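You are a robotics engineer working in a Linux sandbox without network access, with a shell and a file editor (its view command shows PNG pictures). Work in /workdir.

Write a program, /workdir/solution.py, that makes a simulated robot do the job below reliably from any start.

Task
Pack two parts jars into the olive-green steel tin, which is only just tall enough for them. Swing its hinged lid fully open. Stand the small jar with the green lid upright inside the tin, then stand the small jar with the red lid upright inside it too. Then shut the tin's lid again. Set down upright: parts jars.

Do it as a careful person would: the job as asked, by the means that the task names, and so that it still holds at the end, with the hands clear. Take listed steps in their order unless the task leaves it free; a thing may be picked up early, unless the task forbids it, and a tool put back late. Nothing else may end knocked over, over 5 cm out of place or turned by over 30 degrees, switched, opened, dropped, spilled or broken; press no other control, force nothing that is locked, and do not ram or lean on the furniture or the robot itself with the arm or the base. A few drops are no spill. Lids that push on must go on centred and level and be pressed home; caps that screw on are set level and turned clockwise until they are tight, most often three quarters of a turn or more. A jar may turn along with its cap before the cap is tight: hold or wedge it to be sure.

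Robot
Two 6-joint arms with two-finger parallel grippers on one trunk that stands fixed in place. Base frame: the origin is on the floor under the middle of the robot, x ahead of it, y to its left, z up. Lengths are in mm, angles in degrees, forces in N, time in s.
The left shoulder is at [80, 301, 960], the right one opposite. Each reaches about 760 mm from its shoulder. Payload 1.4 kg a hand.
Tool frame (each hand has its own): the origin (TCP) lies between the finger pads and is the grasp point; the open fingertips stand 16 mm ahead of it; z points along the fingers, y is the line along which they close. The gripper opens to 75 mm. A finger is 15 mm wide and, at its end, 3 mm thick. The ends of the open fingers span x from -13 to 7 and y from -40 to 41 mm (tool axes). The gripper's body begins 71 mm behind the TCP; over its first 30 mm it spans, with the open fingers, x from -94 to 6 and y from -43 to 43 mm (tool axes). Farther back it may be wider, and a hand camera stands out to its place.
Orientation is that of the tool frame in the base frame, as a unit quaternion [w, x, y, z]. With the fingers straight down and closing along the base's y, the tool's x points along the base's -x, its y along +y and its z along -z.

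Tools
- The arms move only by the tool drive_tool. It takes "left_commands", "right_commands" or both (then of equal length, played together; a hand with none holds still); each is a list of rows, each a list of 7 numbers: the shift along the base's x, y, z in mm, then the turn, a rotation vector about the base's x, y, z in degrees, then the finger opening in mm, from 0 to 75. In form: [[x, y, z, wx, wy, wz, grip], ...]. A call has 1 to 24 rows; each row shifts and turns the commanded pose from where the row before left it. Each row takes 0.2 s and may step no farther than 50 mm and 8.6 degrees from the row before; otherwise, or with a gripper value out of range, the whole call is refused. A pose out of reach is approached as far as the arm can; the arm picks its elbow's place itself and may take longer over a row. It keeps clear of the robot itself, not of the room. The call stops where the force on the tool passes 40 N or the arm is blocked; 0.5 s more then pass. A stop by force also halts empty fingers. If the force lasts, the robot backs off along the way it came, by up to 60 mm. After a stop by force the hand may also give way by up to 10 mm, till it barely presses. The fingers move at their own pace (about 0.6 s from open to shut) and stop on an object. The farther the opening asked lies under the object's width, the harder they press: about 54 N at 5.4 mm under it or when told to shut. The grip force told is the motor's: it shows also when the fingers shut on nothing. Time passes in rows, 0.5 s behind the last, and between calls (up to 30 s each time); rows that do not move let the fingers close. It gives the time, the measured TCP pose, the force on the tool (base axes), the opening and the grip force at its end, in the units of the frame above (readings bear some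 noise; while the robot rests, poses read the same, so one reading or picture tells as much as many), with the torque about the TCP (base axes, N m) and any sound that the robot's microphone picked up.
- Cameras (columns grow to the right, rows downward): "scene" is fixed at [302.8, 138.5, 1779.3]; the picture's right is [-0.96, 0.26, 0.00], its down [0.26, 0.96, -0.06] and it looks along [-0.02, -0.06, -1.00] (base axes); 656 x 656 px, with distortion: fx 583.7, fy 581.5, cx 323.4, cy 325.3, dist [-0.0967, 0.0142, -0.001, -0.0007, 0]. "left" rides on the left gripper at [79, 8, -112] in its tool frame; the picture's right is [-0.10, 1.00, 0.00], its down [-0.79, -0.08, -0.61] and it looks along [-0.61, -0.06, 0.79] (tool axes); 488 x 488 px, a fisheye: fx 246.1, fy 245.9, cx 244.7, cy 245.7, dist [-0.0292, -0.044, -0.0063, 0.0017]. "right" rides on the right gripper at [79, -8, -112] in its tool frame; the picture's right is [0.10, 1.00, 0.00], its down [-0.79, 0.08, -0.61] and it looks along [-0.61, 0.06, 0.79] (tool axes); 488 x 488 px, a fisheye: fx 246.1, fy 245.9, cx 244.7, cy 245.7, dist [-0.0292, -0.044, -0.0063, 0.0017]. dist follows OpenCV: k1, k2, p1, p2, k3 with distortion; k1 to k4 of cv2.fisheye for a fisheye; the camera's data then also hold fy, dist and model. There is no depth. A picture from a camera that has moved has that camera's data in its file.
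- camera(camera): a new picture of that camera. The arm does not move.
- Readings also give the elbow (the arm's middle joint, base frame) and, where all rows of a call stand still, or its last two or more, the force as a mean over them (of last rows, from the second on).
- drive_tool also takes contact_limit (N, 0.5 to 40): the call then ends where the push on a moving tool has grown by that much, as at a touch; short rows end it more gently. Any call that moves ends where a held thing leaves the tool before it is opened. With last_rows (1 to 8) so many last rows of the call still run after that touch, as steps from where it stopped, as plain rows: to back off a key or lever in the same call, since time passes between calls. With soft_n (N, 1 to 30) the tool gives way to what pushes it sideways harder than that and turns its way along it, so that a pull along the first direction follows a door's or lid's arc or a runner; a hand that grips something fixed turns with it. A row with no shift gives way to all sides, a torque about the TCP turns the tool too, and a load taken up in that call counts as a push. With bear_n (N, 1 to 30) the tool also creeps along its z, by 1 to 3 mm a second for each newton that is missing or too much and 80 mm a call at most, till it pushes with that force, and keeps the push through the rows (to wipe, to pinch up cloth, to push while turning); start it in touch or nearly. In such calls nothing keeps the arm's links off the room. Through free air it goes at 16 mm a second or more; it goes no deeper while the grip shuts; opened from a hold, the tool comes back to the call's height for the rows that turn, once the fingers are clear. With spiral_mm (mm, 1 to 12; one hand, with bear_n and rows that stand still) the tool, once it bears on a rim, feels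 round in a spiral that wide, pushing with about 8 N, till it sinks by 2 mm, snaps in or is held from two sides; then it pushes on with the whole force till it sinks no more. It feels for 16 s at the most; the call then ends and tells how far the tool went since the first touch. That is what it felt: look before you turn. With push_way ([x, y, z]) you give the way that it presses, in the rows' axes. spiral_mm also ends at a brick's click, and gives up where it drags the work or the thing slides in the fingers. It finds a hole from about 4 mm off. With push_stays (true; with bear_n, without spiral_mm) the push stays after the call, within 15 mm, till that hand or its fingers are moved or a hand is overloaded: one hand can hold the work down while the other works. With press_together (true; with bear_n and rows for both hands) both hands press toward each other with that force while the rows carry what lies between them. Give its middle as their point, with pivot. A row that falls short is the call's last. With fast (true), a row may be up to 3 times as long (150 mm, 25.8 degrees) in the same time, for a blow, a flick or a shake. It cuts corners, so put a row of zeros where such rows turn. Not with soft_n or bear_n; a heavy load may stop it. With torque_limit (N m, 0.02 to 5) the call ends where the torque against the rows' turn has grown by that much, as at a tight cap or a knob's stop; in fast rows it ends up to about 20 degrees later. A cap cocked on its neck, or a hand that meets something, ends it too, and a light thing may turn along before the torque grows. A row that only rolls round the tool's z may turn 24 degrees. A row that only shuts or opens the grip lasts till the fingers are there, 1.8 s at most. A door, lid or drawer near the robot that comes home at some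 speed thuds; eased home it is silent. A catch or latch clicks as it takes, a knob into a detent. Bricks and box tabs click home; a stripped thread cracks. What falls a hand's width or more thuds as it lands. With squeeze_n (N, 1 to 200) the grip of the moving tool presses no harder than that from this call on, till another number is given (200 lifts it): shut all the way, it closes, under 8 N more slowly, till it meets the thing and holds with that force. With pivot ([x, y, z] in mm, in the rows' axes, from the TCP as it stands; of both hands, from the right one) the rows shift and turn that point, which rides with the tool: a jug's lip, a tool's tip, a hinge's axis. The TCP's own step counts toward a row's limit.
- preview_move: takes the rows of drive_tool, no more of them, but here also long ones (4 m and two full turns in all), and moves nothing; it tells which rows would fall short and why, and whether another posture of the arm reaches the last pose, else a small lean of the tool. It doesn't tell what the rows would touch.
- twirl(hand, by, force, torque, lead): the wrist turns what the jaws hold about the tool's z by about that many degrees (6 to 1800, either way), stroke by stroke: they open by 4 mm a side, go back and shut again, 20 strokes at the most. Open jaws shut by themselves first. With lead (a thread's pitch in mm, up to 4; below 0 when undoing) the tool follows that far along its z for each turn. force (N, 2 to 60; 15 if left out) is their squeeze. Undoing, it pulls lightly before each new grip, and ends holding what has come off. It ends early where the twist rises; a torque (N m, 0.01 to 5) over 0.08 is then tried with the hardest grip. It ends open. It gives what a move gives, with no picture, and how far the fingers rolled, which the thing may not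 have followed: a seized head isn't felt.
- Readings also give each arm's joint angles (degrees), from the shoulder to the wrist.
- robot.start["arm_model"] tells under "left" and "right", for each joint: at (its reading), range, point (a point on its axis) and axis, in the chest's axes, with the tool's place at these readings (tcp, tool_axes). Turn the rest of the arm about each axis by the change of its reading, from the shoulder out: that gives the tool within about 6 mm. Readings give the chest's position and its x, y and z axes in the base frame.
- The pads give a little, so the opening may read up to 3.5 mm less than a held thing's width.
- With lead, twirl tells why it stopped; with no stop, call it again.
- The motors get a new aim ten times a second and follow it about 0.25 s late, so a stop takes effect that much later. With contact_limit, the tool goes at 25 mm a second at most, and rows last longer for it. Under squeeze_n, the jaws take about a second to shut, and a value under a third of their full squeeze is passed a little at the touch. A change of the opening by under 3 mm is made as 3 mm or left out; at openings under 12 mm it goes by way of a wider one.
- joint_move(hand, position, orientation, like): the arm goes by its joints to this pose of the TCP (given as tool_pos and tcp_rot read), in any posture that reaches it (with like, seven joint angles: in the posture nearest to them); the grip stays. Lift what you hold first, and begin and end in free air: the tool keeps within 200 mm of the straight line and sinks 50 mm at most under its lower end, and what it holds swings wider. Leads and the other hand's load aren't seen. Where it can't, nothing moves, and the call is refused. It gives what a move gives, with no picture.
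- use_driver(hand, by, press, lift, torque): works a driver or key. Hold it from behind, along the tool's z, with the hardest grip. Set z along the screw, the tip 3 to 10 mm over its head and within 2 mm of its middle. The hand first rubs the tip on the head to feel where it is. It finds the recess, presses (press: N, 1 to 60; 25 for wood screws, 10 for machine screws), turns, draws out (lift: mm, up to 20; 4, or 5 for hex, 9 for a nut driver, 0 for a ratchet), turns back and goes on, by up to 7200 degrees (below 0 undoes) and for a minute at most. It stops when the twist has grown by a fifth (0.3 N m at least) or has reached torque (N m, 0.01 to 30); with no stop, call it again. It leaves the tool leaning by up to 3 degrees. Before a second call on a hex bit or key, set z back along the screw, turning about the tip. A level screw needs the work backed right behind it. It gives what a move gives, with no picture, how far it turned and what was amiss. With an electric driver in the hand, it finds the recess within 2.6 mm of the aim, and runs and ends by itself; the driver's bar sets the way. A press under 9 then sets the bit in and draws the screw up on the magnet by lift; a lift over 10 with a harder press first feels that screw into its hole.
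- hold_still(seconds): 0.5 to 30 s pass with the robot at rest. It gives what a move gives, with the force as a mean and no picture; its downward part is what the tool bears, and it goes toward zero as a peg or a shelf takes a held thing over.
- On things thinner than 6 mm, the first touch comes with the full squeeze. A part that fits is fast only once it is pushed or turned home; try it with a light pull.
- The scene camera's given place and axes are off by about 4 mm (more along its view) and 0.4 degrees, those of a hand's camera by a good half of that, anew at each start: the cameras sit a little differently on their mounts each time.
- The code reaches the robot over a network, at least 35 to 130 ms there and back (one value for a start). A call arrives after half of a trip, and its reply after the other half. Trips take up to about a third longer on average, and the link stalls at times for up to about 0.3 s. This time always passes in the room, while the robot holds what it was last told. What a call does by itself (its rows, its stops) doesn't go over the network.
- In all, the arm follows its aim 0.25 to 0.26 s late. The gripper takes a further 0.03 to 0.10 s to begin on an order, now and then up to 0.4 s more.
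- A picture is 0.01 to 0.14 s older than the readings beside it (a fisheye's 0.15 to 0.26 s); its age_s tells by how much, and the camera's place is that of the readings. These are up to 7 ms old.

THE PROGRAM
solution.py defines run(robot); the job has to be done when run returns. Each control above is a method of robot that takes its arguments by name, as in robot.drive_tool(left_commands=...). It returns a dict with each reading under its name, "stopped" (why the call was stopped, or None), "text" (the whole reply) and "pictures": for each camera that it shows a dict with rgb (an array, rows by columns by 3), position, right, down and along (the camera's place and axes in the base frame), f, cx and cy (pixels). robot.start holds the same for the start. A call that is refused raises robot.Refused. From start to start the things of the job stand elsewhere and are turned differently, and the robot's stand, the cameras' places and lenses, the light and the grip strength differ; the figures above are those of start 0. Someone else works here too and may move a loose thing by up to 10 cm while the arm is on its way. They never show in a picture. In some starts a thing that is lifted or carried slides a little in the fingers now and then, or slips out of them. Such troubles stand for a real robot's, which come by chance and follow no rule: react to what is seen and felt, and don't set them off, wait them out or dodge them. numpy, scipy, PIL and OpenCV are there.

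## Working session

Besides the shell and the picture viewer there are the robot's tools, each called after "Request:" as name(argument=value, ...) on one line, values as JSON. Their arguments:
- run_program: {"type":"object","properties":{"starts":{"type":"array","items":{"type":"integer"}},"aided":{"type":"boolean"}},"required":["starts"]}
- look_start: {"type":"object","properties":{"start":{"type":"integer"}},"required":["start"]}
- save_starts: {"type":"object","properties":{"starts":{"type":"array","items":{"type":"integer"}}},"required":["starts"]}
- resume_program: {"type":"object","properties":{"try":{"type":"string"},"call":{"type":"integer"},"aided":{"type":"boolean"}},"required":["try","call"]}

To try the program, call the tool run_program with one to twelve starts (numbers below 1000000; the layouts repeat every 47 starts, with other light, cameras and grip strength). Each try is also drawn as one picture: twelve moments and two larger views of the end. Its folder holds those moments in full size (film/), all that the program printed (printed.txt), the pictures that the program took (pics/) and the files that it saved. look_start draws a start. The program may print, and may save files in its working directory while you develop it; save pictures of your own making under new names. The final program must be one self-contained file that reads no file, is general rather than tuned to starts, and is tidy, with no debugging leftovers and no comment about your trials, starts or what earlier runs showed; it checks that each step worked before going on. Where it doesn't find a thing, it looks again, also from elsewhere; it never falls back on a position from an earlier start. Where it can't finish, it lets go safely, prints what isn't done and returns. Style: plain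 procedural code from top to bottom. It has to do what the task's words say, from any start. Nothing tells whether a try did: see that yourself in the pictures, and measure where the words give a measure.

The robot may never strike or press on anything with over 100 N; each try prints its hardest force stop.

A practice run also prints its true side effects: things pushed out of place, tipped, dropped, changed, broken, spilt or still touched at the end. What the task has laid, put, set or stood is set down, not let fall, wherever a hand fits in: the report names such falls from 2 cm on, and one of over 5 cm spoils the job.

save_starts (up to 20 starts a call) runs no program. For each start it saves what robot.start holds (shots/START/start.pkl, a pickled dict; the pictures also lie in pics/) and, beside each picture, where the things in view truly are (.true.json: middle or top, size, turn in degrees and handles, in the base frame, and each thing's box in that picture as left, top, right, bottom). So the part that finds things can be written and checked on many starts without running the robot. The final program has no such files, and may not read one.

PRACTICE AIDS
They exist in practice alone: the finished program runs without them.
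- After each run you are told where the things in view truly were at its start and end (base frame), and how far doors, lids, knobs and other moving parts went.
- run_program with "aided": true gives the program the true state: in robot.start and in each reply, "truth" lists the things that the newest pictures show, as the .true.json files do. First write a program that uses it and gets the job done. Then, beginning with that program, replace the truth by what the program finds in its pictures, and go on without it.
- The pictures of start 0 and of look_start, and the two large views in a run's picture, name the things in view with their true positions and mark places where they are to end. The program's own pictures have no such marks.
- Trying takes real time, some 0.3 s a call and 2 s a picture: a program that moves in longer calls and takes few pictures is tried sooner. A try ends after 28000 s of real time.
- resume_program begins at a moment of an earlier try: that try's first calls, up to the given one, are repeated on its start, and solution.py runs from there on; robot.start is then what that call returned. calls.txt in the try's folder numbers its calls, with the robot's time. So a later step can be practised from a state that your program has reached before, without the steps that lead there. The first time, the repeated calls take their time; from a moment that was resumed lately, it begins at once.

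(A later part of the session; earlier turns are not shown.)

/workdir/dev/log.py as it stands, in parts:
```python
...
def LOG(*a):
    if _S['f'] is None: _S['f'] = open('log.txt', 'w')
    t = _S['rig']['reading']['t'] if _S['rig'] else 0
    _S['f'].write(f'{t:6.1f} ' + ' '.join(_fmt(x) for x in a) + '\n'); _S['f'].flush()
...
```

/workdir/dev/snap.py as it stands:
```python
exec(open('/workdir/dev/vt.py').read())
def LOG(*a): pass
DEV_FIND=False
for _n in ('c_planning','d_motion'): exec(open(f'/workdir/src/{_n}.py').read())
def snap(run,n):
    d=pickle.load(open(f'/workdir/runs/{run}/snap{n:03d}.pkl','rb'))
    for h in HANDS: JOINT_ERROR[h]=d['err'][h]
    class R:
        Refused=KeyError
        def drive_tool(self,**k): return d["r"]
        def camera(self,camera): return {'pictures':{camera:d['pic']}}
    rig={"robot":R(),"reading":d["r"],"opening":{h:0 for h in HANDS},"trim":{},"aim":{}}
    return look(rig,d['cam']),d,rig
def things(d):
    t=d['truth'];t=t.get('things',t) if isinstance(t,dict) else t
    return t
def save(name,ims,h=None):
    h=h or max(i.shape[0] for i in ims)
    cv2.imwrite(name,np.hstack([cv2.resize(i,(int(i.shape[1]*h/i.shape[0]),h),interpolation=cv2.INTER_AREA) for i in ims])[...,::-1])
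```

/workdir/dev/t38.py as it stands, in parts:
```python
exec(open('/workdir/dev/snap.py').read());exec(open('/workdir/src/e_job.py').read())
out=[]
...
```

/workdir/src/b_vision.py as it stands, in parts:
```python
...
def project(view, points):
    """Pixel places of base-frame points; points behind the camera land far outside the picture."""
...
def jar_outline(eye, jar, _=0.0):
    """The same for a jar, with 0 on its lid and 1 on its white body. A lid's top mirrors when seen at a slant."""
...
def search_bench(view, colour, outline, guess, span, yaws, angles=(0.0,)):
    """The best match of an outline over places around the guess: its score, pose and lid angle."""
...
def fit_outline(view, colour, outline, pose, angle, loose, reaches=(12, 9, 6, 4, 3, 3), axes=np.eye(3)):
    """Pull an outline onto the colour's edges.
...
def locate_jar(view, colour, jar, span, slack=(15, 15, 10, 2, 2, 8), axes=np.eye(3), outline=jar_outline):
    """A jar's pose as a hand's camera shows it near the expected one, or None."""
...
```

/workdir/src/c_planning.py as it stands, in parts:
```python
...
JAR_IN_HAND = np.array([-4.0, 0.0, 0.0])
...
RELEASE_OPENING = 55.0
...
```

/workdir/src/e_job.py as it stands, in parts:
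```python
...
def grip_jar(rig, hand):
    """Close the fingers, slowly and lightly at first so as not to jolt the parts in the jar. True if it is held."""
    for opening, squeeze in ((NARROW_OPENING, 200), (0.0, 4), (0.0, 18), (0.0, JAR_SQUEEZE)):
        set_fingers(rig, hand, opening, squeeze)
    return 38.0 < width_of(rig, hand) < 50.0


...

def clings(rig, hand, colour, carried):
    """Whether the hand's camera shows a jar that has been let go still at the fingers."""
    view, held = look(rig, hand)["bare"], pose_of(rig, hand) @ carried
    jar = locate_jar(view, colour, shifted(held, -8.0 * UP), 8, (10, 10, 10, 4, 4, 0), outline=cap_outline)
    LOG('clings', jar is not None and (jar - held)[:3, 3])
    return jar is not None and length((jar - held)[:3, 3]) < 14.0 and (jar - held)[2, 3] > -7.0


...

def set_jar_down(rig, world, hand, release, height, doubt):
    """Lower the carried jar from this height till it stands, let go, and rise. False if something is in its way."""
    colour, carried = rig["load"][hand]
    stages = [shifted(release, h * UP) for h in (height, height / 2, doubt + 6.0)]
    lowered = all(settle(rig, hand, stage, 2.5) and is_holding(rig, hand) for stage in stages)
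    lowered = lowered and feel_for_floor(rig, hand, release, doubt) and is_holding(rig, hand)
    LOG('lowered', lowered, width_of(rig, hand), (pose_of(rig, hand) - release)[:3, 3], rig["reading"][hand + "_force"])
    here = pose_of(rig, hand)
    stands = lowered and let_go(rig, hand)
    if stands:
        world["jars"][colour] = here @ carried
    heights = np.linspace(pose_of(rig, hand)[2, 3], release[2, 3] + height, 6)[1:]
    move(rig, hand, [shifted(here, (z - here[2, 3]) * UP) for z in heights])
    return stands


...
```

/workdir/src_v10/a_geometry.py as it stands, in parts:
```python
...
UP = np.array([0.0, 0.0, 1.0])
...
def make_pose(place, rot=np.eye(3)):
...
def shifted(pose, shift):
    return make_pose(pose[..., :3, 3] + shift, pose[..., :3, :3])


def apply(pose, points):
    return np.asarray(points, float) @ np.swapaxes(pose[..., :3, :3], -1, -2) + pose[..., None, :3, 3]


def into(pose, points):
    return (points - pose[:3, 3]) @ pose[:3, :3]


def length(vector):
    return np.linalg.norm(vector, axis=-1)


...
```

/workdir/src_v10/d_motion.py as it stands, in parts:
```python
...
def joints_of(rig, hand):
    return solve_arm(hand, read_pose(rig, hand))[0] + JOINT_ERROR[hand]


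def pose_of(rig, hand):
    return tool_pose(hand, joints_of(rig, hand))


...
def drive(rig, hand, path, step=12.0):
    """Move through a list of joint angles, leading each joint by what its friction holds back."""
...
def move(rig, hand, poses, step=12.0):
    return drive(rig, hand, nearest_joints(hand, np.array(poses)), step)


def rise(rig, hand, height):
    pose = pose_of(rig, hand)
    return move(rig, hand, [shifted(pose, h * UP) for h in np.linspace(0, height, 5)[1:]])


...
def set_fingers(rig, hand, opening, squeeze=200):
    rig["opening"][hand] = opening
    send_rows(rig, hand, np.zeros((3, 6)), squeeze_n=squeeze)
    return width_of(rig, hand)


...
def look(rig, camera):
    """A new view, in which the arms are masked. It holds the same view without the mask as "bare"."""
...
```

Request:
run_program(starts=[560596,763167,437371,636511,424354,432063,948141,921021])

```text
start 560596: the program ran to its end; ended at 363 s after 208 calls; force stops 0; side effects: spare nut1 tipped; spare nut2 tipped; picture: runs/046_start560596/film.png
truly, at the start (base frame, mm): battery tin lid middle [604.0, -146.0, 814.0], turned to -0.0 degrees (shut 0.0, open 100.0); M5 parts jar middle [656.0, -288.0, 777.0], turned -45.0 degrees; M3 parts jar middle [416.0, -48.0, 777.0], turned -45.0 degrees; red jar lid middle [416.0, -48.0, 802.0], turned -45.0 degrees; radio throttle stick middle [536.0, 191.0, 811.0], turned to -25.0 degrees (shut -25.0, open 25.0); parts dish middle [448.0, 238.0, 762.0], turned -45.0 degrees; circuit board middle [385.0, 286.0, 756.0], turned -53.0 degrees; radio yaw gimbal middle [544.0, 199.0, 788.0], turned to 0.0 degrees (shut -25.0, open 25.0); radio power button middle [574.0, 164.0, 792.0], slid to -0.0 (shut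 0.0, open 2.0); circuit board middle [332.0, 339.0, 756.0], turned -39.0 degrees; steel battery tin middle [603.0, -152.0, 781.0], turned 169.0 degrees; radio controller middle [579.0, 169.0, 774.0], turned -45.0 degrees; radio pitch stick middle [610.0, 134.0, 814.0], turned to -0.0 degrees (shut -25.0, open 25.0); green jar lid middle [656.0, -288.0, 802.0], turned -45.0 degrees; radio roll gimbal middle [610.0, 134.0, 788.0], turned to 0.0 degrees (shut -25.0, open 25.0)
truly, at the end (base frame, mm): battery tin lid middle [600.0, -144.0, 814.0], turned to -0.0 degrees (shut 0.0, open 100.0); M3 parts jar middle [561.0, -135.0, 779.0], turned 18.0 degrees; soldering iron middle [348.0, 518.0, 790.0], turned 45.0 degrees; iron stand middle [339.0, 509.0, 775.0], turned -45.0 degrees; soldering iron cord middle [178.0, 541.0, 756.0]; circuit board middle [332.0, 339.0, 756.0], turned -39.0 degrees; solder wire tube middle [420.0, 431.0, 757.0], turned 25.0 degrees; circuit board middle [385.0, 286.0, 756.0], turned -53.0 degrees; nail brush middle [484.0, 392.0, 767.0], turned 35.0 degrees; brass wool middle [477.0, 527.0, 769.0], slid to -0.0 (shut 0.0, open 7.0); soldering station middle [339.0, 693.0, 785.0], turned -45.0 degrees; brass wool tip cleaner middle [477.0, 527.0, 761.0], turned -45.0 degrees; parts dish middle [448.0, 238.0, 762.0], turned -45.0 degrees; insulating tape middle [537.0, 325.0, 759.0], turned -45.0 degrees; radio throttle stick middle [536.0, 191.0, 811.0], turned to -25.0 degrees (shut -25.0, open 25.0); radio yaw gimbal middle [544.0, 199.0, 788.0], turned to 0.0 degrees (shut -25.0, open 25.0)
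truly, parts that move: battery tin lid turns from 0 (shut) to 100 (open) degrees: -0 at the start, -0 to 99.9 on the way, -0 at the end; radio throttle stick turns from -25 (shut) to 25 (open) degrees: -25 at the start, -25 to -25 on the way, -25 at the end; radio yaw gimbal turns from -25 (shut) to 25 (open) degrees: 0 at the start, 0 to 0 on the way, 0 at the end; radio power button slides from 0 (shut) to 2 (open) mm: -0 at the start, -0 to -0 on the way, -0 at the end; radio pitch stick turns from -25 (shut) to 25 (open) degrees: -0 at the start, -0 to -0 on the way, -0 at the end; radio roll gimbal turns from -25 (shut) to 25 (open) degrees: 0 at the start, 0 to 0 on the way, 0 at the end; brass wool slides from 0 (shut) to 7 (open) mm: -0 at the start, -0 to -0 on the way, -0 at the end; radio beeper switch turns from -20 (shut) to 20 (open) degrees: -20 at the start, -20 to -20 on the way, -20 at the end
Done: both jars stand in the tin and its lid is shut.

start 763167: the program ran to its end; ended at 288 s after 163 calls; force stops 0; side effects: none; picture: runs/046_start763167/film.png
truly, at the start (base frame, mm): battery tin lid middle [516.0, -31.0, 814.0], turned to -0.0 degrees (shut 0.0, open 100.0); M5 parts jar middle [692.0, -100.0, 777.0], turned -45.0 degrees; M3 parts jar middle [451.0, 140.0, 777.0], turned -45.0 degrees; red jar lid middle [451.0, 140.0, 802.0], turned -45.0 degrees; steel battery tin middle [515.0, -37.0, 781.0], turned 177.0 degrees; circuit board middle [421.0, 322.0, 756.0], turned -53.0 degrees; parts dish middle [483.0, 274.0, 762.0], turned -45.0 degrees; radio throttle stick middle [571.0, 227.0, 811.0], turned to -25.0 degrees (shut -25.0, open 25.0); circuit board middle [368.0, 375.0, 756.0], turned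 -39.0 degrees; radio yaw gimbal middle [580.0, 235.0, 788.0], turned to 0.0 degrees (shut -25.0, open 25.0); radio power button middle [609.0, 200.0, 792.0], slid to -0.0 (shut 0.0, open 2.0); radio controller middle [614.0, 204.0, 774.0], turned -45.0 degrees; radio pitch stick middle [645.0, 170.0, 814.0], turned to -0.0 degrees (shut -25.0, open 25.0); radio roll gimbal middle [645.0, 170.0, 788.0], turned to 0.0 degrees (shut -25.0, open 25.0); insulating tape middle [573.0, 361.0, 759.0], turned -45.0 degrees; solder wire tube middle [455.0, 466.0, 757.0], turned 25.0 degrees
truly, at the end (base frame, mm): battery tin lid middle [511.0, -34.0, 814.0], turned to -0.0 degrees (shut 0.0, open 100.0); steel battery tin top [510.0, -40.0, 752.0], turned 174.0 degrees; soldering iron middle [384.0, 553.0, 790.0], turned 45.0 degrees; circuit board middle [368.0, 375.0, 756.0], turned -39.0 degrees; soldering iron cord middle [213.0, 576.0, 756.0]; iron stand middle [375.0, 545.0, 775.0], turned -45.0 degrees; solder wire tube middle [455.0, 466.0, 757.0], turned 25.0 degrees; soldering station switch middle [376.0, 684.0, 833.0], turned to -20.0 degrees (shut -20.0, open 20.0); circuit board middle [421.0, 322.0, 756.0], turned -53.0 degrees; soldering temperature dial middle [342.0, 727.0, 828.0], turned to -125.0 degrees (shut -125.0, open 125.0); nail brush middle [520.0, 428.0, 767.0], turned 35.0 degrees; brass wool middle [512.0, 562.0, 769.0], slid to -0.0 (shut 0.0, open 7.0); parts dish middle [483.0, 274.0, 762.0], turned -45.0 degrees; brass wool tip cleaner middle [512.0, 562.0, 761.0], turned -45.0 degrees; soldering station middle [374.0, 728.0, 785.0], turned -45.0 degrees; insulating tape middle [573.0, 361.0, 759.0], turned -45.0 degrees
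truly, parts that move: battery tin lid turns from 0 (shut) to 100 (open) degrees: -0 at the start, -0 to 98.3 on the way, -0 at the end; radio throttle stick turns from -25 (shut) to 25 (open) degrees: -25 at the start, -25 to -25 on the way, -25 at the end; radio yaw gimbal turns from -25 (shut) to 25 (open) degrees: 0 at the start, 0 to 0 on the way, 0 at the end; radio power button slides from 0 (shut) to 2 (open) mm: -0 at the start, -0 to -0 on the way, -0 at the end; radio pitch stick turns from -25 (shut) to 25 (open) degrees: -0 at the start, -0 to -0 on the way, -0 at the end; radio roll gimbal turns from -25 (shut) to 25 (open) degrees: 0 at the start, 0 to 0 on the way, 0 at the end; soldering station switch turns from -20 (shut) to 20 (open) degrees: -20 at the start, -20 to -20 on the way, -20 at the end; soldering temperature dial turns from -125 (shut) to 125 (open) degrees: -125 at the start, -125 to -125 on the way, -125 at the end
Done: both jars stand in the tin and its lid is shut.

start 437371: the program ran to its end; ended at 280 s after 158 calls; force stops 0; side effects: none; picture: runs/046_start437371/film.png
truly, at the start (base frame, mm): battery tin lid middle [373.0, 165.0, 814.0], turned to -0.0 degrees (shut 0.0, open 100.0); M5 parts jar middle [449.0, -11.0, 777.0], turned -45.0 degrees; steel battery tin top [375.0, 170.0, 752.0], turned -22.0 degrees; M3 parts jar middle [209.0, 230.0, 777.0], turned -45.0 degrees; red jar lid middle [209.0, 230.0, 802.0], turned -45.0 degrees; circuit board middle [350.0, 392.0, 756.0], turned -53.0 degrees; circuit board middle [297.0, 445.0, 756.0], turned -39.0 degrees; parts dish middle [412.0, 344.0, 762.0], turned -45.0 degrees; blue jar lid middle [541.0, -74.0, 802.0], turned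 -45.0 degrees; radio throttle stick middle [501.0, 297.0, 811.0], turned to -25.0 degrees (shut -25.0, open 25.0); M2 parts jar middle [541.0, -74.0, 777.0], turned -45.0 degrees; steel battery tin middle [375.0, 170.0, 781.0], turned -22.0 degrees; green jar lid middle [449.0, -11.0, 802.0], turned -45.0 degrees; radio arm switch middle [524.0, 337.0, 803.0], turned to -20.0 degrees (shut -20.0, open 20.0); radio yaw gimbal middle [509.0, 305.0, 788.0], turned to 0.0 degrees (shut -25.0, open 25.0); solder wire tube middle [384.0, 537.0, 757.0], turned 25.0 degrees
truly, at the end (base frame, mm): battery tin lid middle [379.0, 168.0, 814.0], turned to -0.0 degrees (shut 0.0, open 100.0); circuit board middle [297.0, 445.0, 756.0], turned -39.0 degrees; circuit board middle [350.0, 392.0, 756.0], turned -53.0 degrees; soldering iron middle [313.0, 624.0, 790.0], turned 45.0 degrees; solder wire tube middle [384.0, 537.0, 757.0], turned 25.0 degrees; iron stand middle [304.0, 615.0, 775.0], turned -45.0 degrees; parts dish middle [412.0, 344.0, 762.0], turned -45.0 degrees; nail brush middle [449.0, 499.0, 767.0], turned 35.0 degrees; radio throttle stick middle [501.0, 297.0, 811.0], turned to -25.0 degrees (shut -25.0, open 25.0); soldering iron cord middle [143.0, 647.0, 756.0]; insulating tape middle [502.0, 431.0, 759.0], turned -45.0 degrees; radio arm switch middle [524.0, 337.0, 803.0], turned to -20.0 degrees (shut -20.0, open 20.0); brass wool middle [442.0, 633.0, 769.0], slid to -0.0 (shut 0.0, open 7.0); radio yaw gimbal middle [509.0, 305.0, 788.0], turned to 0.0 degrees (shut -25.0, open 25.0); brass wool tip cleaner middle [442.0, 633.0, 761.0], turned -45.0 degrees; steel battery tin middle [381.0, 173.0, 781.0], turned -22.0 degrees
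truly, parts that move: battery tin lid turns from 0 (shut) to 100 (open) degrees: -0 at the start, -0 to 99.7 on the way, -0 at the end; radio throttle stick turns from -25 (shut) to 25 (open) degrees: -25 at the start, -25 to -25 on the way, -25 at the end; radio arm switch turns from -20 (shut) to 20 (open) degrees: -20 at the start, -20 to -20 on the way, -20 at the end; radio yaw gimbal turns from -25 (shut) to 25 (open) degrees: 0 at the start, 0 to 0 on the way, 0 at the end; radio power button slides from 0 (shut) to 2 (open) mm: -0 at the start, -0 to -0 on the way, -0 at the end; radio pitch stick turns from -25 (shut) to 25 (open) degrees: -0 at the start, -0 to -0 on the way, -0 at the end; radio roll gimbal turns from -25 (shut) to 25 (open) degrees: 0 at the start, 0 to 0 on the way, 0 at the end; radio beeper switch turns from -20 (shut) to 20 (open) degrees: -20 at the start, -20 to -20 on the way, -20 at the end
Done: both jars stand in the tin and its lid is shut.

start 636511: the program ran to its end; ended at 207 s after 121 calls; force stops 0; side effects: none; picture: runs/046_start636511/film.png
truly, at the start (base frame, mm): battery tin lid middle [467.0, -12.0, 814.0], turned to -0.0 degrees (shut 0.0, open 100.0); M5 parts jar middle [673.0, -48.0, 777.0], turned -45.0 degrees; M3 parts jar middle [433.0, 192.0, 777.0], turned -45.0 degrees; red jar lid middle [433.0, 192.0, 802.0], turned -45.0 degrees; steel battery tin middle [467.0, -18.0, 781.0], turned 179.0 degrees; radio throttle stick middle [571.0, 297.0, 811.0], turned to -25.0 degrees (shut -25.0, open 25.0); parts dish middle [483.0, 344.0, 762.0], turned -45.0 degrees; circuit board middle [421.0, 392.0, 756.0], turned -53.0 degrees; radio yaw gimbal middle [580.0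, 305.0, 788.0], turned to 0.0 degrees (shut -25.0, open 25.0); radio power button middle [610.0, 270.0, 792.0], slid to -0.0 (shut 0.0, open 2.0); radio pitch stick middle [645.0, 240.0, 814.0], turned to -0.0 degrees (shut -25.0, open 25.0); radio controller middle [614.0, 275.0, 774.0], turned -45.0 degrees; circuit board middle [368.0, 445.0, 756.0], turned -39.0 degrees; radio arm switch middle [594.0, 337.0, 803.0], turned to -20.0 degrees (shut -20.0, open 20.0); radio roll gimbal middle [645.0, 240.0, 788.0], turned to 0.0 degrees (shut -25.0, open 25.0)
truly, at the end (base frame, mm): battery tin lid middle [468.0, -15.0, 814.0], turned to -0.0 degrees (shut 0.0, open 100.0); M5 parts jar middle [506.0, -20.0, 779.0], turned -97.0 degrees; steel battery tin top [468.0, -21.0, 752.0], turned 179.0 degrees; M3 parts jar middle [432.0, -14.0, 779.0], turned 67.0 degrees; circuit board middle [368.0, 445.0, 756.0], turned -39.0 degrees; soldering iron middle [384.0, 624.0, 790.0], turned 45.0 degrees; circuit board middle [421.0, 392.0, 756.0], turned -53.0 degrees; solder wire tube middle [455.0, 537.0, 757.0], turned 25.0 degrees; iron stand middle [375.0, 615.0, 775.0], turned -45.0 degrees; soldering iron cord middle [214.0, 647.0, 756.0]; parts dish middle [483.0, 344.0, 762.0], turned -45.0 degrees; nail brush middle [520.0, 499.0, 767.0], turned 35.0 degrees; radio throttle stick middle [571.0, 297.0, 811.0], turned to -25.0 degrees (shut -25.0, open 25.0); insulating tape middle [573.0, 431.0, 759.0], turned -45.0 degrees; radio arm switch middle [594.0, 337.0, 803.0], turned to -20.0 degrees (shut -20.0, open 20.0); radio yaw gimbal middle [580.0, 305.0, 788.0], turned to 0.0 degrees (shut -25.0, open 25.0)
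truly, parts that move: battery tin lid turns from 0 (shut) to 100 (open) degrees: -0 at the start, -0 to 99.1 on the way, -0 at the end; radio throttle stick turns from -25 (shut) to 25 (open) degrees: -25 at the start, -25 to -25 on the way, -25 at the end; radio yaw gimbal turns from -25 (shut) to 25 (open) degrees: 0 at the start, 0 to 0 on the way, 0 at the end; radio power button slides from 0 (shut) to 2 (open) mm: -0 at the start, -0 to -0 on the way, -0 at the end; radio pitch stick turns from -25 (shut) to 25 (open) degrees: -0 at the start, -0 to -0 on the way, -0 at the end; radio arm switch turns from -20 (shut) to 20 (open) degrees: -20 at the start, -20 to -20 on the way, -20 at the end; radio roll gimbal turns from -25 (shut) to 25 (open) degrees: 0 at the start, 0 to 0 on the way, 0 at the end; soldering station switch turns from -20 (shut) to 20 (open) degrees: -20 at the start, -20 to -20 on the way, -20 at the end
Done: both jars stand in the tin and its lid is shut.

start 424354: the program ran to its end; ended at 211 s after 123 calls; force stops 0; side effects: none; picture: runs/046_start424354/film.png
truly, at the start (base frame, mm): battery tin lid middle [492.0, 88.0, 814.0], turned to -0.0 degrees (shut 0.0, open 100.0); M5 parts jar middle [564.0, -54.0, 777.0], turned -45.0 degrees; M3 parts jar middle [323.0, 186.0, 777.0], turned -45.0 degrees; red jar lid middle [323.0, 186.0, 802.0], turned -45.0 degrees; circuit board middle [456.0, 357.0, 756.0], turned -53.0 degrees; circuit board middle [403.0, 410.0, 756.0], turned -39.0 degrees; steel battery tin middle [488.0, 92.0, 781.0], turned 52.0 degrees; parts dish middle [518.0, 309.0, 762.0], turned -45.0 degrees; radio throttle stick middle [607.0, 262.0, 811.0], turned to -25.0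 degrees (shut -25.0, open 25.0); green jar lid middle [564.0, -54.0, 802.0], turned -45.0 degrees; radio yaw gimbal middle [615.0, 270.0, 788.0], turned to 0.0 degrees (shut -25.0, open 25.0); radio power button middle [645.0, 235.0, 792.0], slid to -0.0 (shut 0.0, open 2.0); solder wire tube middle [490.0, 501.0, 757.0], turned 25.0 degrees; radio controller middle [649.0, 239.0, 774.0], turned -45.0 degrees; nail brush middle [555.0, 463.0, 767.0], turned 35.0 degrees; soldering iron middle [419.0, 588.0, 790.0], turned 45.0 degrees
truly, at the end (base frame, mm): battery tin lid middle [490.0, 90.0, 814.0], turned to -0.0 degrees (shut 0.0, open 100.0); circuit board middle [403.0, 410.0, 756.0], turned -39.0 degrees; soldering iron middle [419.0, 588.0, 790.0], turned 45.0 degrees; soldering iron cord middle [249.0, 612.0, 756.0]; iron stand middle [410.0, 580.0, 775.0], turned -45.0 degrees; circuit board middle [456.0, 357.0, 756.0], turned -53.0 degrees; solder wire tube middle [490.0, 501.0, 757.0], turned 25.0 degrees; soldering station switch middle [411.0, 719.0, 833.0], turned to -20.0 degrees (shut -20.0, open 20.0); nail brush middle [555.0, 463.0, 767.0], turned 35.0 degrees; parts dish middle [518.0, 309.0, 762.0], turned -45.0 degrees; soldering temperature dial middle [378.0, 762.0, 828.0], turned to -125.0 degrees (shut -125.0, open 125.0); brass wool middle [548.0, 598.0, 769.0], slid to -0.0 (shut 0.0, open 7.0); brass wool tip cleaner middle [548.0, 598.0, 761.0], turned -45.0 degrees; soldering station middle [410.0, 764.0, 785.0], turned -45.0 degrees; insulating tape middle [608.0, 396.0, 759.0], turned -45.0 degrees; radio throttle stick middle [607.0, 262.0, 811.0], turned to -25.0 degrees (shut -25.0, open 25.0)
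truly, parts that move: battery tin lid turns from 0 (shut) to 100 (open) degrees: -0 at the start, -0 to 100 on the way, -0 at the end; radio throttle stick turns from -25 (shut) to 25 (open) degrees: -25 at the start, -25 to -25 on the way, -25 at the end; radio yaw gimbal turns from -25 (shut) to 25 (open) degrees: 0 at the start, 0 to 0 on the way, 0 at the end; radio power button slides from 0 (shut) to 2 (open) mm: -0 at the start, -0 to -0 on the way, -0 at the end; soldering station switch turns from -20 (shut) to 20 (open) degrees: -20 at the start, -20 to -20 on the way, -20 at the end; soldering temperature dial turns from -125 (shut) to 125 (open) degrees: -125 at the start, -125 to -125 on the way, -125 at the end; brass wool slides from 0 (shut) to 7 (open) mm: -0 at the start, -0 to -0 on the way, -0 at the end; radio pitch stick turns from -25 (shut) to 25 (open) degrees: -0 at the start, -0 to -0 on the way, -0 at the end
Done: both jars stand in the tin and its lid is shut.

start 432063: the program ran to its end; ended at 292 s after 159 calls; force stops 0; side effects: none; picture: runs/046_start432063/film.png
truly, at the start (base frame, mm): battery tin lid middle [577.0, -35.0, 814.0], turned to -0.0 degrees (shut 0.0, open 100.0); M5 parts jar middle [647.0, -208.0, 777.0], turned -45.0 degrees; M3 parts jar middle [407.0, 32.0, 777.0], turned -45.0 degrees; red jar lid middle [407.0, 32.0, 802.0], turned -45.0 degrees; steel battery tin middle [572.0, -32.0, 781.0], turned 58.0 degrees; circuit board middle [421.0, 322.0, 756.0], turned -53.0 degrees; parts dish middle [483.0, 274.0, 762.0], turned -45.0 degrees; radio throttle stick middle [571.0, 227.0, 811.0], turned to -25.0 degrees (shut -25.0, open 25.0); green jar lid middle [647.0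, -208.0, 802.0], turned -45.0 degrees; circuit board middle [368.0, 375.0, 756.0], turned -39.0 degrees; radio yaw gimbal middle [580.0, 235.0, 788.0], turned to 0.0 degrees (shut -25.0, open 25.0); radio power button middle [609.0, 200.0, 792.0], slid to -0.0 (shut 0.0, open 2.0); radio controller middle [614.0, 204.0, 774.0], turned -45.0 degrees; radio pitch stick middle [645.0, 170.0, 814.0], turned to -0.0 degrees (shut -25.0, open 25.0)
truly, at the end (base frame, mm): battery tin lid middle [576.0, -24.0, 814.0], turned to -0.0 degrees (shut 0.0, open 100.0); M3 parts jar middle [597.0, -2.0, 779.0], turned 52.0 degrees; soldering iron middle [384.0, 553.0, 790.0], turned 45.0 degrees; circuit board middle [368.0, 375.0, 756.0], turned -39.0 degrees; soldering iron cord middle [213.0, 576.0, 756.0]; iron stand middle [375.0, 545.0, 775.0], turned -45.0 degrees; solder wire tube middle [455.0, 466.0, 757.0], turned 25.0 degrees; circuit board middle [421.0, 322.0, 756.0], turned -53.0 degrees; nail brush middle [520.0, 428.0, 767.0], turned 35.0 degrees; brass wool middle [512.0, 562.0, 769.0], slid to -0.0 (shut 0.0, open 7.0); parts dish middle [483.0, 274.0, 762.0], turned -45.0 degrees; brass wool tip cleaner middle [512.0, 562.0, 761.0], turned -45.0 degrees; insulating tape middle [573.0, 361.0, 759.0], turned -45.0 degrees; radio throttle stick middle [571.0, 227.0, 811.0], turned to -25.0 degrees (shut -25.0, open 25.0); radio yaw gimbal middle [580.0, 235.0, 788.0], turned to 0.0 degrees (shut -25.0, open 25.0)
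truly, parts that move: battery tin lid turns from 0 (shut) to 100 (open) degrees: -0 at the start, -0 to 100 on the way, -0 at the end; radio throttle stick turns from -25 (shut) to 25 (open) degrees: -25 at the start, -25 to -25 on the way, -25 at the end; radio yaw gimbal turns from -25 (shut) to 25 (open) degrees: 0 at the start, 0 to 0 on the way, 0 at the end; radio power button slides from 0 (shut) to 2 (open) mm: -0 at the start, -0 to -0 on the way, -0 at the end; radio pitch stick turns from -25 (shut) to 25 (open) degrees: -0 at the start, -0 to -0 on the way, -0 at the end; soldering station switch turns from -20 (shut) to 20 (open) degrees: -20 at the start, -20 to -20 on the way, -20 at the end; soldering temperature dial turns from -125 (shut) to 125 (open) degrees: -125 at the start, -125 to -125 on the way, -125 at the end; brass wool slides from 0 (shut) to 7 (open) mm: -0 at the start, -0 to -0 on the way, -0 at the end
Done: both jars stand in the tin and its lid is shut.

start 948141: the program ran to its end; ended at 211 s after 115 calls; force stops 0; side effects: none; picture: runs/046_start948141/film.png
truly, at the start (base frame, mm): battery tin lid middle [497.0, 5.0, 814.0], turned to -0.0 degrees (shut 0.0, open 100.0); M5 parts jar middle [682.0, -39.0, 777.0], turned -45.0 degrees; M3 parts jar middle [442.0, 202.0, 777.0], turned -45.0 degrees; red jar lid middle [442.0, 202.0, 802.0], turned -45.0 degrees; steel battery tin middle [501.0, 10.0, 781.0], turned -37.0 degrees; parts dish middle [483.0, 344.0, 762.0], turned -45.0 degrees; circuit board middle [421.0, 392.0, 756.0], turned -53.0 degrees; radio throttle stick middle [571.0, 297.0, 811.0], turned to -25.0 degrees (shut -25.0, open 25.0); circuit board middle [368.0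, 445.0, 756.0], turned -39.0 degrees; radio yaw gimbal middle [580.0, 305.0, 788.0], turned to 0.0 degrees (shut -25.0, open 25.0); radio power button middle [610.0, 270.0, 792.0], slid to -0.0 (shut 0.0, open 2.0)
truly, at the end (base frame, mm): battery tin lid middle [517.0, 10.0, 814.0], turned to -0.0 degrees (shut 0.0, open 100.0); steel battery tin top [520.0, 15.0, 752.0], turned -30.0 degrees; circuit board middle [368.0, 445.0, 756.0], turned -39.0 degrees; circuit board middle [421.0, 392.0, 756.0], turned -53.0 degrees; soldering iron middle [384.0, 624.0, 790.0], turned 45.0 degrees; solder wire tube middle [455.0, 537.0, 757.0], turned 25.0 degrees; iron stand middle [375.0, 615.0, 775.0], turned -45.0 degrees; soldering iron cord middle [214.0, 647.0, 756.0]; parts dish middle [483.0, 344.0, 762.0], turned -45.0 degrees; nail brush middle [520.0, 499.0, 767.0], turned 35.0 degrees; radio throttle stick middle [571.0, 297.0, 811.0], turned to -25.0 degrees (shut -25.0, open 25.0); insulating tape middle [573.0, 431.0, 759.0], turned -45.0 degrees; brass wool middle [513.0, 633.0, 769.0], slid to -0.0 (shut 0.0, open 7.0); radio yaw gimbal middle [580.0, 305.0, 788.0], turned to 0.0 degrees (shut -25.0, open 25.0); brass wool tip cleaner middle [513.0, 633.0, 761.0], turned -45.0 degrees; soldering temperature dial middle [342.0, 798.0, 828.0], turned to -125.0 degrees (shut -125.0, open 125.0)
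truly, parts that move: battery tin lid turns from 0 (shut) to 100 (open) degrees: -0 at the start, -0 to 99.4 on the way, -0 at the end; radio throttle stick turns from -25 (shut) to 25 (open) degrees: -25 at the start, -25 to -25 on the way, -25 at the end; radio yaw gimbal turns from -25 (shut) to 25 (open) degrees: 0 at the start, 0 to 0 on the way, 0 at the end; radio power button slides from 0 (shut) to 2 (open) mm: -0 at the start, -0 to -0 on the way, -0 at the end; soldering station switch turns from -20 (shut) to 20 (open) degrees: -20 at the start, -20 to -20 on the way, -20 at the end; brass wool slides from 0 (shut) to 7 (open) mm: -0 at the start, -0 to -0 on the way, -0 at the end; radio pitch stick turns from -25 (shut) to 25 (open) degrees: -0 at the start, -0 to -0 on the way, -0 at the end; radio roll gimbal turns from -25 (shut) to 25 (open) degrees: 0 at the start, 0 to 0 on the way, 0 at the end
Done: both jars stand in the tin and its lid is shut.

start 921021: the program ran to its end; ended at 229 s after 130 calls; force stops 0; side effects: none; picture: runs/046_start921021/film.png
truly, at the start (base frame, mm): battery tin lid middle [489.0, 37.0, 814.0], turned to -0.0 degrees (shut 0.0, open 100.0); M5 parts jar middle [589.0, -61.0, 777.0], turned -45.0 degrees; M3 parts jar middle [349.0, 179.0, 777.0], turned -45.0 degrees; red jar lid middle [349.0, 179.0, 802.0], turned -45.0 degrees; radio throttle stick middle [501.0, 297.0, 811.0], turned to -25.0 degrees (shut -25.0, open 25.0); parts dish middle [412.0, 345.0, 762.0], turned -45.0 degrees; circuit board middle [350.0, 393.0, 756.0], turned -53.0 degrees; steel battery tin middle [484.0, 38.0, 781.0], turned 73.0 degrees; radio yaw gimbal middle [509.0, 306.0, 788.0],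 turned to 0.0 degrees (shut -25.0, open 25.0); radio power button middle [539.0, 270.0, 792.0], slid to -0.0 (shut 0.0, open 2.0); radio arm switch middle [523.0, 337.0, 803.0], turned to -20.0 degrees (shut -20.0, open 20.0); radio pitch stick middle [574.0, 241.0, 814.0], turned to -0.0 degrees (shut -25.0, open 25.0); radio controller middle [543.0, 275.0, 774.0], turned -45.0 degrees; circuit board middle [297.0, 446.0, 756.0], turned -39.0 degrees; radio roll gimbal middle [574.0, 241.0, 788.0], turned to 0.0 degrees (shut -25.0, open 25.0); green jar lid middle [589.0, -61.0, 802.0], turned -45.0 degrees
truly, at the end (base frame, mm): battery tin lid middle [489.0, 38.0, 814.0], turned to -0.0 degrees (shut 0.0, open 100.0); steel battery tin top [483.0, 39.0, 752.0], turned 72.0 degrees; circuit board middle [297.0, 446.0, 756.0], turned -39.0 degrees; circuit board middle [350.0, 393.0, 756.0], turned -53.0 degrees; parts dish middle [412.0, 345.0, 762.0], turned -45.0 degrees; nail brush middle [449.0, 499.0, 767.0], turned 35.0 degrees; radio throttle stick middle [501.0, 297.0, 811.0], turned to -25.0 degrees (shut -25.0, open 25.0); insulating tape middle [502.0, 432.0, 759.0], turned -45.0 degrees; radio arm switch middle [523.0, 337.0, 803.0], turned to -20.0 degrees (shut -20.0, open 20.0); radio yaw gimbal middle [509.0, 306.0, 788.0], turned to 0.0 degrees (shut -25.0, open 25.0); radio power button middle [539.0, 270.0, 792.0], slid to -0.0 (shut 0.0, open 2.0); radio controller middle [543.0, 275.0, 774.0], turned -45.0 degrees; radio pitch stick middle [574.0, 241.0, 814.0], turned to -0.0 degrees (shut -25.0, open 25.0); radio roll gimbal middle [574.0, 241.0, 788.0], turned to 0.0 degrees (shut -25.0, open 25.0)
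truly, parts that move: battery tin lid turns from 0 (shut) to 100 (open) degrees: -0 at the start, -0 to 97.8 on the way, -0 at the end; radio throttle stick turns from -25 (shut) to 25 (open) degrees: -25 at the start, -25 to -25 on the way, -25 at the end; radio yaw gimbal turns from -25 (shut) to 25 (open) degrees: 0 at the start, 0 to 0 on the way, 0 at the end; radio power button slides from 0 (shut) to 2 (open) mm: -0 at the start, -0 to -0 on the way, -0 at the end; radio arm switch turns from -20 (shut) to 20 (open) degrees: -20 at the start, -20 to -20 on the way, -20 at the end; radio pitch stick turns from -25 (shut) to 25 (open) degrees: -0 at the start, -0 to -0 on the way, -0 at the end; radio roll gimbal turns from -25 (shut) to 25 (open) degrees: 0 at the start, 0 to 0 on the way, 0 at the end; brass wool slides from 0 (shut) to 7 (open) mm: -0 at the start, -0 to -0 on the way, -0 at the end
Done: both jars stand in the tin and its lid is shut.
```

```bash
cd /workdir && python3 dev/brief.py runs/046_*; grep -h "clings" runs/046_*/log.txt | tr '\n' ' '; echo; cut -c1-170 runs/046_start560596/log.txt | sed -n '/transfer green/,/transfer red/p' | grep -v SNAP
```

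```text
046_start424354 . S pin@26 led@43 . S [NOTE transfer green right 0.38 stand_in_tin 25.00] gri43.7@72 low43.7@94 . S [NOTE transfer red left 0.11 stand_in_tin 20.00] gri44.3@132 low44.3@152 . S pin@185 led@200 . S END 210.4 cpu 10.97
046_start432063 . . S pin@53 led@66 . . S [NOTE transfer green right 0.54 stand_in_tin 35.00] gri44.9@124 low44.9@139 jar?0.70@144.3 . . S [NOTE transfer red right 0.63 stand_in_tin 45.00] gri44.9@204 low44.9@228 jar?0.67@233.1 . S pin@270 led@281 . S END 292.1 cpu 18.22
046_start437371 . S pin@51 led@56 . S pin@87 led@99 . S [NOTE transfer green left 0.29 stand_in_tin 15.00] gri43.5@132 low43.5@150 . S [NOTE transfer red left 1.22 stand_in_tin -10.00] gri43.7@183 low43.7@198 . S pin@229 led@239 [HEARD heard: thud] . S pin@263 led@270 . S END 279.4 cpu 125.87
046_start560596 . S pin@55 led@68 . S pin@102 led@115 . S [NOTE transfer green right 0.87 stand_in_tin 45.00] gri45.2@150 [STOPPED stopped in row 6 (right hand): the held thing left the tool; t] [NOTE joint_move] . S [NOTE transfer green right 1.70 stand_in_tin 45.00] gri43.9@183 jar?0.68@192.6 jar?0.64@196.9 low43.3@210 . S [NOTE transfer red right 0.11 stand_in_tin 20.00] gri43.5@248 jar?0.75@255.4 low43.5@272 . S pin@304 [HEARD heard: thud] led@315 . S pin@341 led@352 . S END 362.9 cpu 50.34
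046_start636511 . S pin@28 led@41 . S [NOTE transfer green right 0.94 stand_in_tin 50.00] gri44.9@79 tin?0.94/0.31@86.4 low44.9@95 . S [NOTE transfer red left 0.09 stand_in_tin 15.00] gri43.7@131 low43.5@149 . S pin@183 led@197 . S END 207.1 cpu 10.56
046_start763167 . S pin@41 led@51 . S pin@78 led@92 . S [NOTE transfer green right 0.93 stand_in_tin 50.00] gri42.9@128 tin?0.94/0.31@135.2 low42.9@144 . S [NOTE transfer red left 0.12 stand_in_tin 20.00] gri44.2@185 low44.2@201 . S pin@231 led@243 [HEARD heard: thud] . S pin@273 led@278 . S END 288.1 cpu 29.02
046_start921021 . S pin@33 led@49 . S [NOTE transfer green right 0.57 stand_in_tin 35.00] gri45.0@85 tin?1.00/0.32@92.6 low45.0@103 . S [NOTE transfer red right 0.18 stand_in_tin 25.00] gri45.0@145 low45.0@163 . S pin@202 led@217 [HEARD heard: thud] . S END 229.2 cpu 12.17
046_start948141 . S pin@44 led@59 . S [NOTE transfer green right 1.76 stand_in_tin 55.00] gri43.6@92 tin?0.91/0.31@99.0 low43.6@108 jar?0.18@113.2 . S [NOTE transfer red left 0.12 stand_in_tin 20.00] gri45.2@143 low44.3@158 . S pin@188 led@201 [HEARD heard: thud] . S END 211.2 cpu 25.55
  98.6 clings [ -0.5 0.3 -14.8]  156.5 clings [ -0.5 -1. -13.7]  144.3 clings [ 1.2 -0.8 -11.4]  233.1 clings [ -2.5 -3.1 -21.7]  155.2 clings [ -1.4 2.5 -16.4]  203.2 clings [ -0.2 0.3 -19.7]  215.7 clings [ -5.2 -1.2 -19.1]  277.4 clings [ -0.9 -1.6 -21.2]   99.5 clings [ 0.2 -0.4 -14.7]  154.1 clings [ 0.6 -0.5 -11.2]  149.2 clings [ -0.2 0.6 -13.1]  207.2 clings [ 0.9 -0.8 -14.2]  108.7 clings [ -1.2 -4.1 -16.2]  168.4 clings [ -0.9 -0.1 -13.3]  113.2 clings False  163.1 clings [ -1.5 0.4 -14.4] 
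 125.2 NOTE transfer green right 0.87 stand_in_tin 45.00
 125.2 travel right 1.00 79.72 38.36 38.36 [[ 279. -443. 1014.] [ 460. -427. 953.] [ 608. -336. 855.] [ 620. -322. 842.]]
 132.3 locate_jar green 1.00 1.00 [17. 0.7 1.3] [ 1.6 -0.4 -0. ]
 139.7 locate_jar green 1.00 1.00 [ 1.9 -0.3 0.4] [ 1.3 0. -0. ]
 150.6 grip True 45.20 30.70 [ 1.2 -1.3 0.2]
 152.4 travel right 1.00 17.61 17.61 17.65 [[ 623. -303. 979.] [ 648. -242. 1018.] [ 612. -134. 1013.] [ 605. -139. 878.]]
 155.1 STOPPED stopped in row 6 (right hand): the held thing left the tool; the commanded pose is now the measured one e
 155.1 NOTE joint_move
 156.8 travel right 1.00 51.36 51.36 79.75 [[ 627. -316. 950.] [ 470. -421. 1003.] [ 281. -443. 1018.] [ 260. -440. 1017.]]
 161.1 survey () ([ 570.2 -131.6] 167.29 99.88) {green:[ 619.2 -282.1 808. ] red:[410.8 -44.6 808. ] blue:[ 742.9 -347.8 808. ]} ()
 161.1 NOTE transfer green right 1.70 stand_in_tin 45.00
 161.1 travel right 1.00 79.72 38.36 38.36 [[ 345. -432. 1009.] [ 473. -406. 955.] [ 557. -355. 906.] [ 595. -324. 842.]]
 168.2 locate_jar green 1.00 1.00 [17.2 0.2 2.4] [ 1.8 -0. -0. ]
 172.7 locate_jar green 1.00 1.00 [ 1.5 -0.9 0.3] [2.1 0.2 0. ]
 183.1 grip True 43.90 30.80 [ 0. -1. -0.9]
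 184.9 travel right 1.00 19.06 18.82 18.82 [[ 592. -283. 967.] [ 616. -263. 1064.] [ 589. -140. 1025.] [ 605. -138. 878.]]
 192.6 locate_jar green 0.68 1.00 [-0.7 -0.6 -1.3] [-3.9 -5.1 -0.1]
 192.6 locate_tin 0.94 0.41 [12.8 1.7 0.4] [-1.1 1.9 -0.7] 100.95
 192.6 calibrate right [ 0.7 -0.7 0.1 -3. 0.5 3.2]
 192.6 release 1.70
 192.6 travel right 1.00 16.99 16.99 17.96 [[ 570. -114. 960.] [ 573. -131. 988.] [ 596. -120. 955.] [ 612. -131. 879.]]
 196.9 locate_jar green 0.64 1.00 [ 0.4 -0.3 -0.4] [ 0.4 -0.3 -0. ]
 196.9 locate_tin 0.86 0.37 [-0.2 -2.1 2. ] [0.8 0.3 0.3] 100.48
 196.9 release 1.00
 210.9 lowered True 43.30 [ 2.6 -0.1 0.4] (-3.60 -0.60 1.80)
 215.7 locate_jar green 0.93 1.00 [ -5.2 -1.2 -11.1] [ 0.4 -0.3 -0. ]
 215.7 clings [ -5.2 -1.2 -19.1]
 219.1 locate_jar green 0.98 1.00 [-1.3 -0.3 -2.2] [ 0.2 -1.2 -0. ]
 219.1 travel right 1.00 20.86 20.86 79.75 [[ 609. -125. 961.] [ 467. -325. 1055.] [ 340. -422. 1042.] [ 260. -440. 1017.]]
 224.8 survey () ([ 569.1 -131.5] 166.57 100.28) {green:[ 607.6 -134.1 808. ] red:[410.8 -44.6 808. ] blue:[ 742.8 -347.9 808. ]} (green)
 224.8 NOTE transfer red right 0.11 stand_in_tin 20.00
```

```bash
cd /workdir && python3 - <<'E'
p='/workdir/src/e_job.py'
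s=open(p).read()
a=s.index('def clings(');b=s.index('def set_jar_down(')
s=s[:a]+'''def clings(rig, hand, colour, carried, left_at):
    """Whether the hand's camera shows that a jar has come up with the open fingers from where it was left."""
    view, held = look(rig, hand)["bare"], pose_of(rig, hand) @ carried
    halfway = shifted(held, (left_at - held)[:3, 3] / 2)
    jar = locate_jar(view, colour, halfway, 8, (10, 10, 10, 4, 4, 0), outline=cap_outline)
    LOG('clings', jar is not None and (jar - held)[:3, 3], (left_at - held)[:3, 3])
    return jar is not None and length((jar - held)[:3, 3]) < 14.0 and jar[2, 3] > max(halfway[2, 3], left_at[2, 3] + 7)


def let_go(rig, hand):
    """Open and rise a little. A jar that clings to a finger is wiped off on the floor, or else gripped again."""
    colour, carried = rig["load"][hand]
    here = pose_of(rig, hand)
    drive(rig, hand, [joints_of(rig, hand)])
    set_fingers(rig, hand, RELEASE_OPENING)
    for depth in (9.0, 12.0, 16.0, 0.0):
        rise(rig, hand, here[2, 3] + 21.0 - pose_of(rig, hand)[2, 3])
        if not clings(rig, hand, colour, carried, here @ carried):
            return True
        move(rig, hand, [here, shifted(here, -depth * UP)], 5.0)
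    return not grip_jar(rig, hand)


'''+s[b:]
open(p,'w').write(s)
E
grep -n "SNAP" runs/046_start560596/log.txt | awk '$2>190 && $2<200'; grep -n "SNAP" runs/046_start432063/log.txt | awk '($2>144 && $2<145)||($2>233&&$2<234)';  grep -n "SNAP" runs/042_start560596/log.txt | awk '$2>132 && $2<137'
```

```text
56: 192.6 SNAP 16 right call 98
62: 196.9 SNAP 17 right call 101
47: 144.3 SNAP 14 right call 73
75: 233.1 SNAP 22 right call 127
45: 132.8 SNAP 14 right call 81
51: 136.2 SNAP 15 right call 84
```

```bash
cd /workdir && cat > /tmp/p3.py <<'E'
exec(open('/workdir/dev/snap.py').read())
ims=[]
for run,n,col,up in (('046_start560596',16,'green',0),('046_start560596',17,'green',0),('042_start560596',14,'green',0),('046_start432063',14,'green',-12),('046_start432063',22,'red',-20)):
    v,d,rig=snap(run,n); v=v['bare']; tool=pose_of(rig,'right')
    g=make_pose(apply(tool,[JAR_IN_HAND])[0]+[0,0,9+up])
    ol=cap_outline if up else jar_outline
    gs=[g]+[search_bench(v,col,cap_outline,shifted(g,h*UP),8,(0,))[1] for h in (0,-8,8)]
    fits=[fit_outline(v,col,ol,q,0.0,[8,3,8,3,8,3,0] if not up else [10,10,10,4,4,0,0],axes=tool[:3,:3] if not up else np.eye(3)) for q in gs]
    p,_,m,s=max(fits,key=lambda f:f[2]); print(n,[round(f[2],2) for f in fits],into(tool,p[:3,3]).round(1),p[:3,2].round(2)*57,into(p,v['position']).round())
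    pts,o,a,b=jar_outline(v['position'],p);px=project(v,pts);c=px.mean(0).astype(int)
    row=[]
    for im in (np.asarray(d['pic']['rgb']),np.dstack([np.clip(v[col+' share']*255,0,255).astype(np.uint8)]*3)):
        im=cv2.resize(im[c[1]-75:c[1]+75,c[0]-75:c[0]+75],(300,300),interpolation=cv2.INTER_CUBIC)
        for q in px: cv2.circle(im,tuple(((q-c+75.5)*2).astype(int).tolist()),1,(255,0,255),-1)
        row.append(im)
    ims.append(np.vstack(row))
save('/workdir/pics/a.png',ims)
E
python3 /tmp/p3.py
```

```text
16 [np.float64(0.64), np.float64(0.64), np.float64(0.67), np.float64(0.64)] [-11.3  -0.3  -3.7] [-4.   2.9 57. ] [-121.   68.   24.]
17 [np.float64(0.64), np.float64(0.64), np.float64(0.64), np.float64(0.64)] [-9.7 -0.6 -6.9] [-0.   0.6 57. ] [-129.   37.   30.]
14 [np.float64(0.63), np.float64(0.65), np.float64(0.67), np.float64(0.0)] [-11.   -0.3  -0.8] [ 0.6 -1.7 57. ] [-136.   43.  -12.]
14 [np.float64(0.65), np.float64(0.58), np.float64(0.57), np.float64(0.61)] [ 0.8 -2.4 -1.2] [ 0.6  1.1 57. ] [ -66. -109.   49.]
22 [np.float64(0.59), np.float64(0.63), np.float64(0.62), np.float64(0.21)] [ 9.8 -0.3  9.4] [-0. -0. 57.] [ -69. -118.   35.]
```

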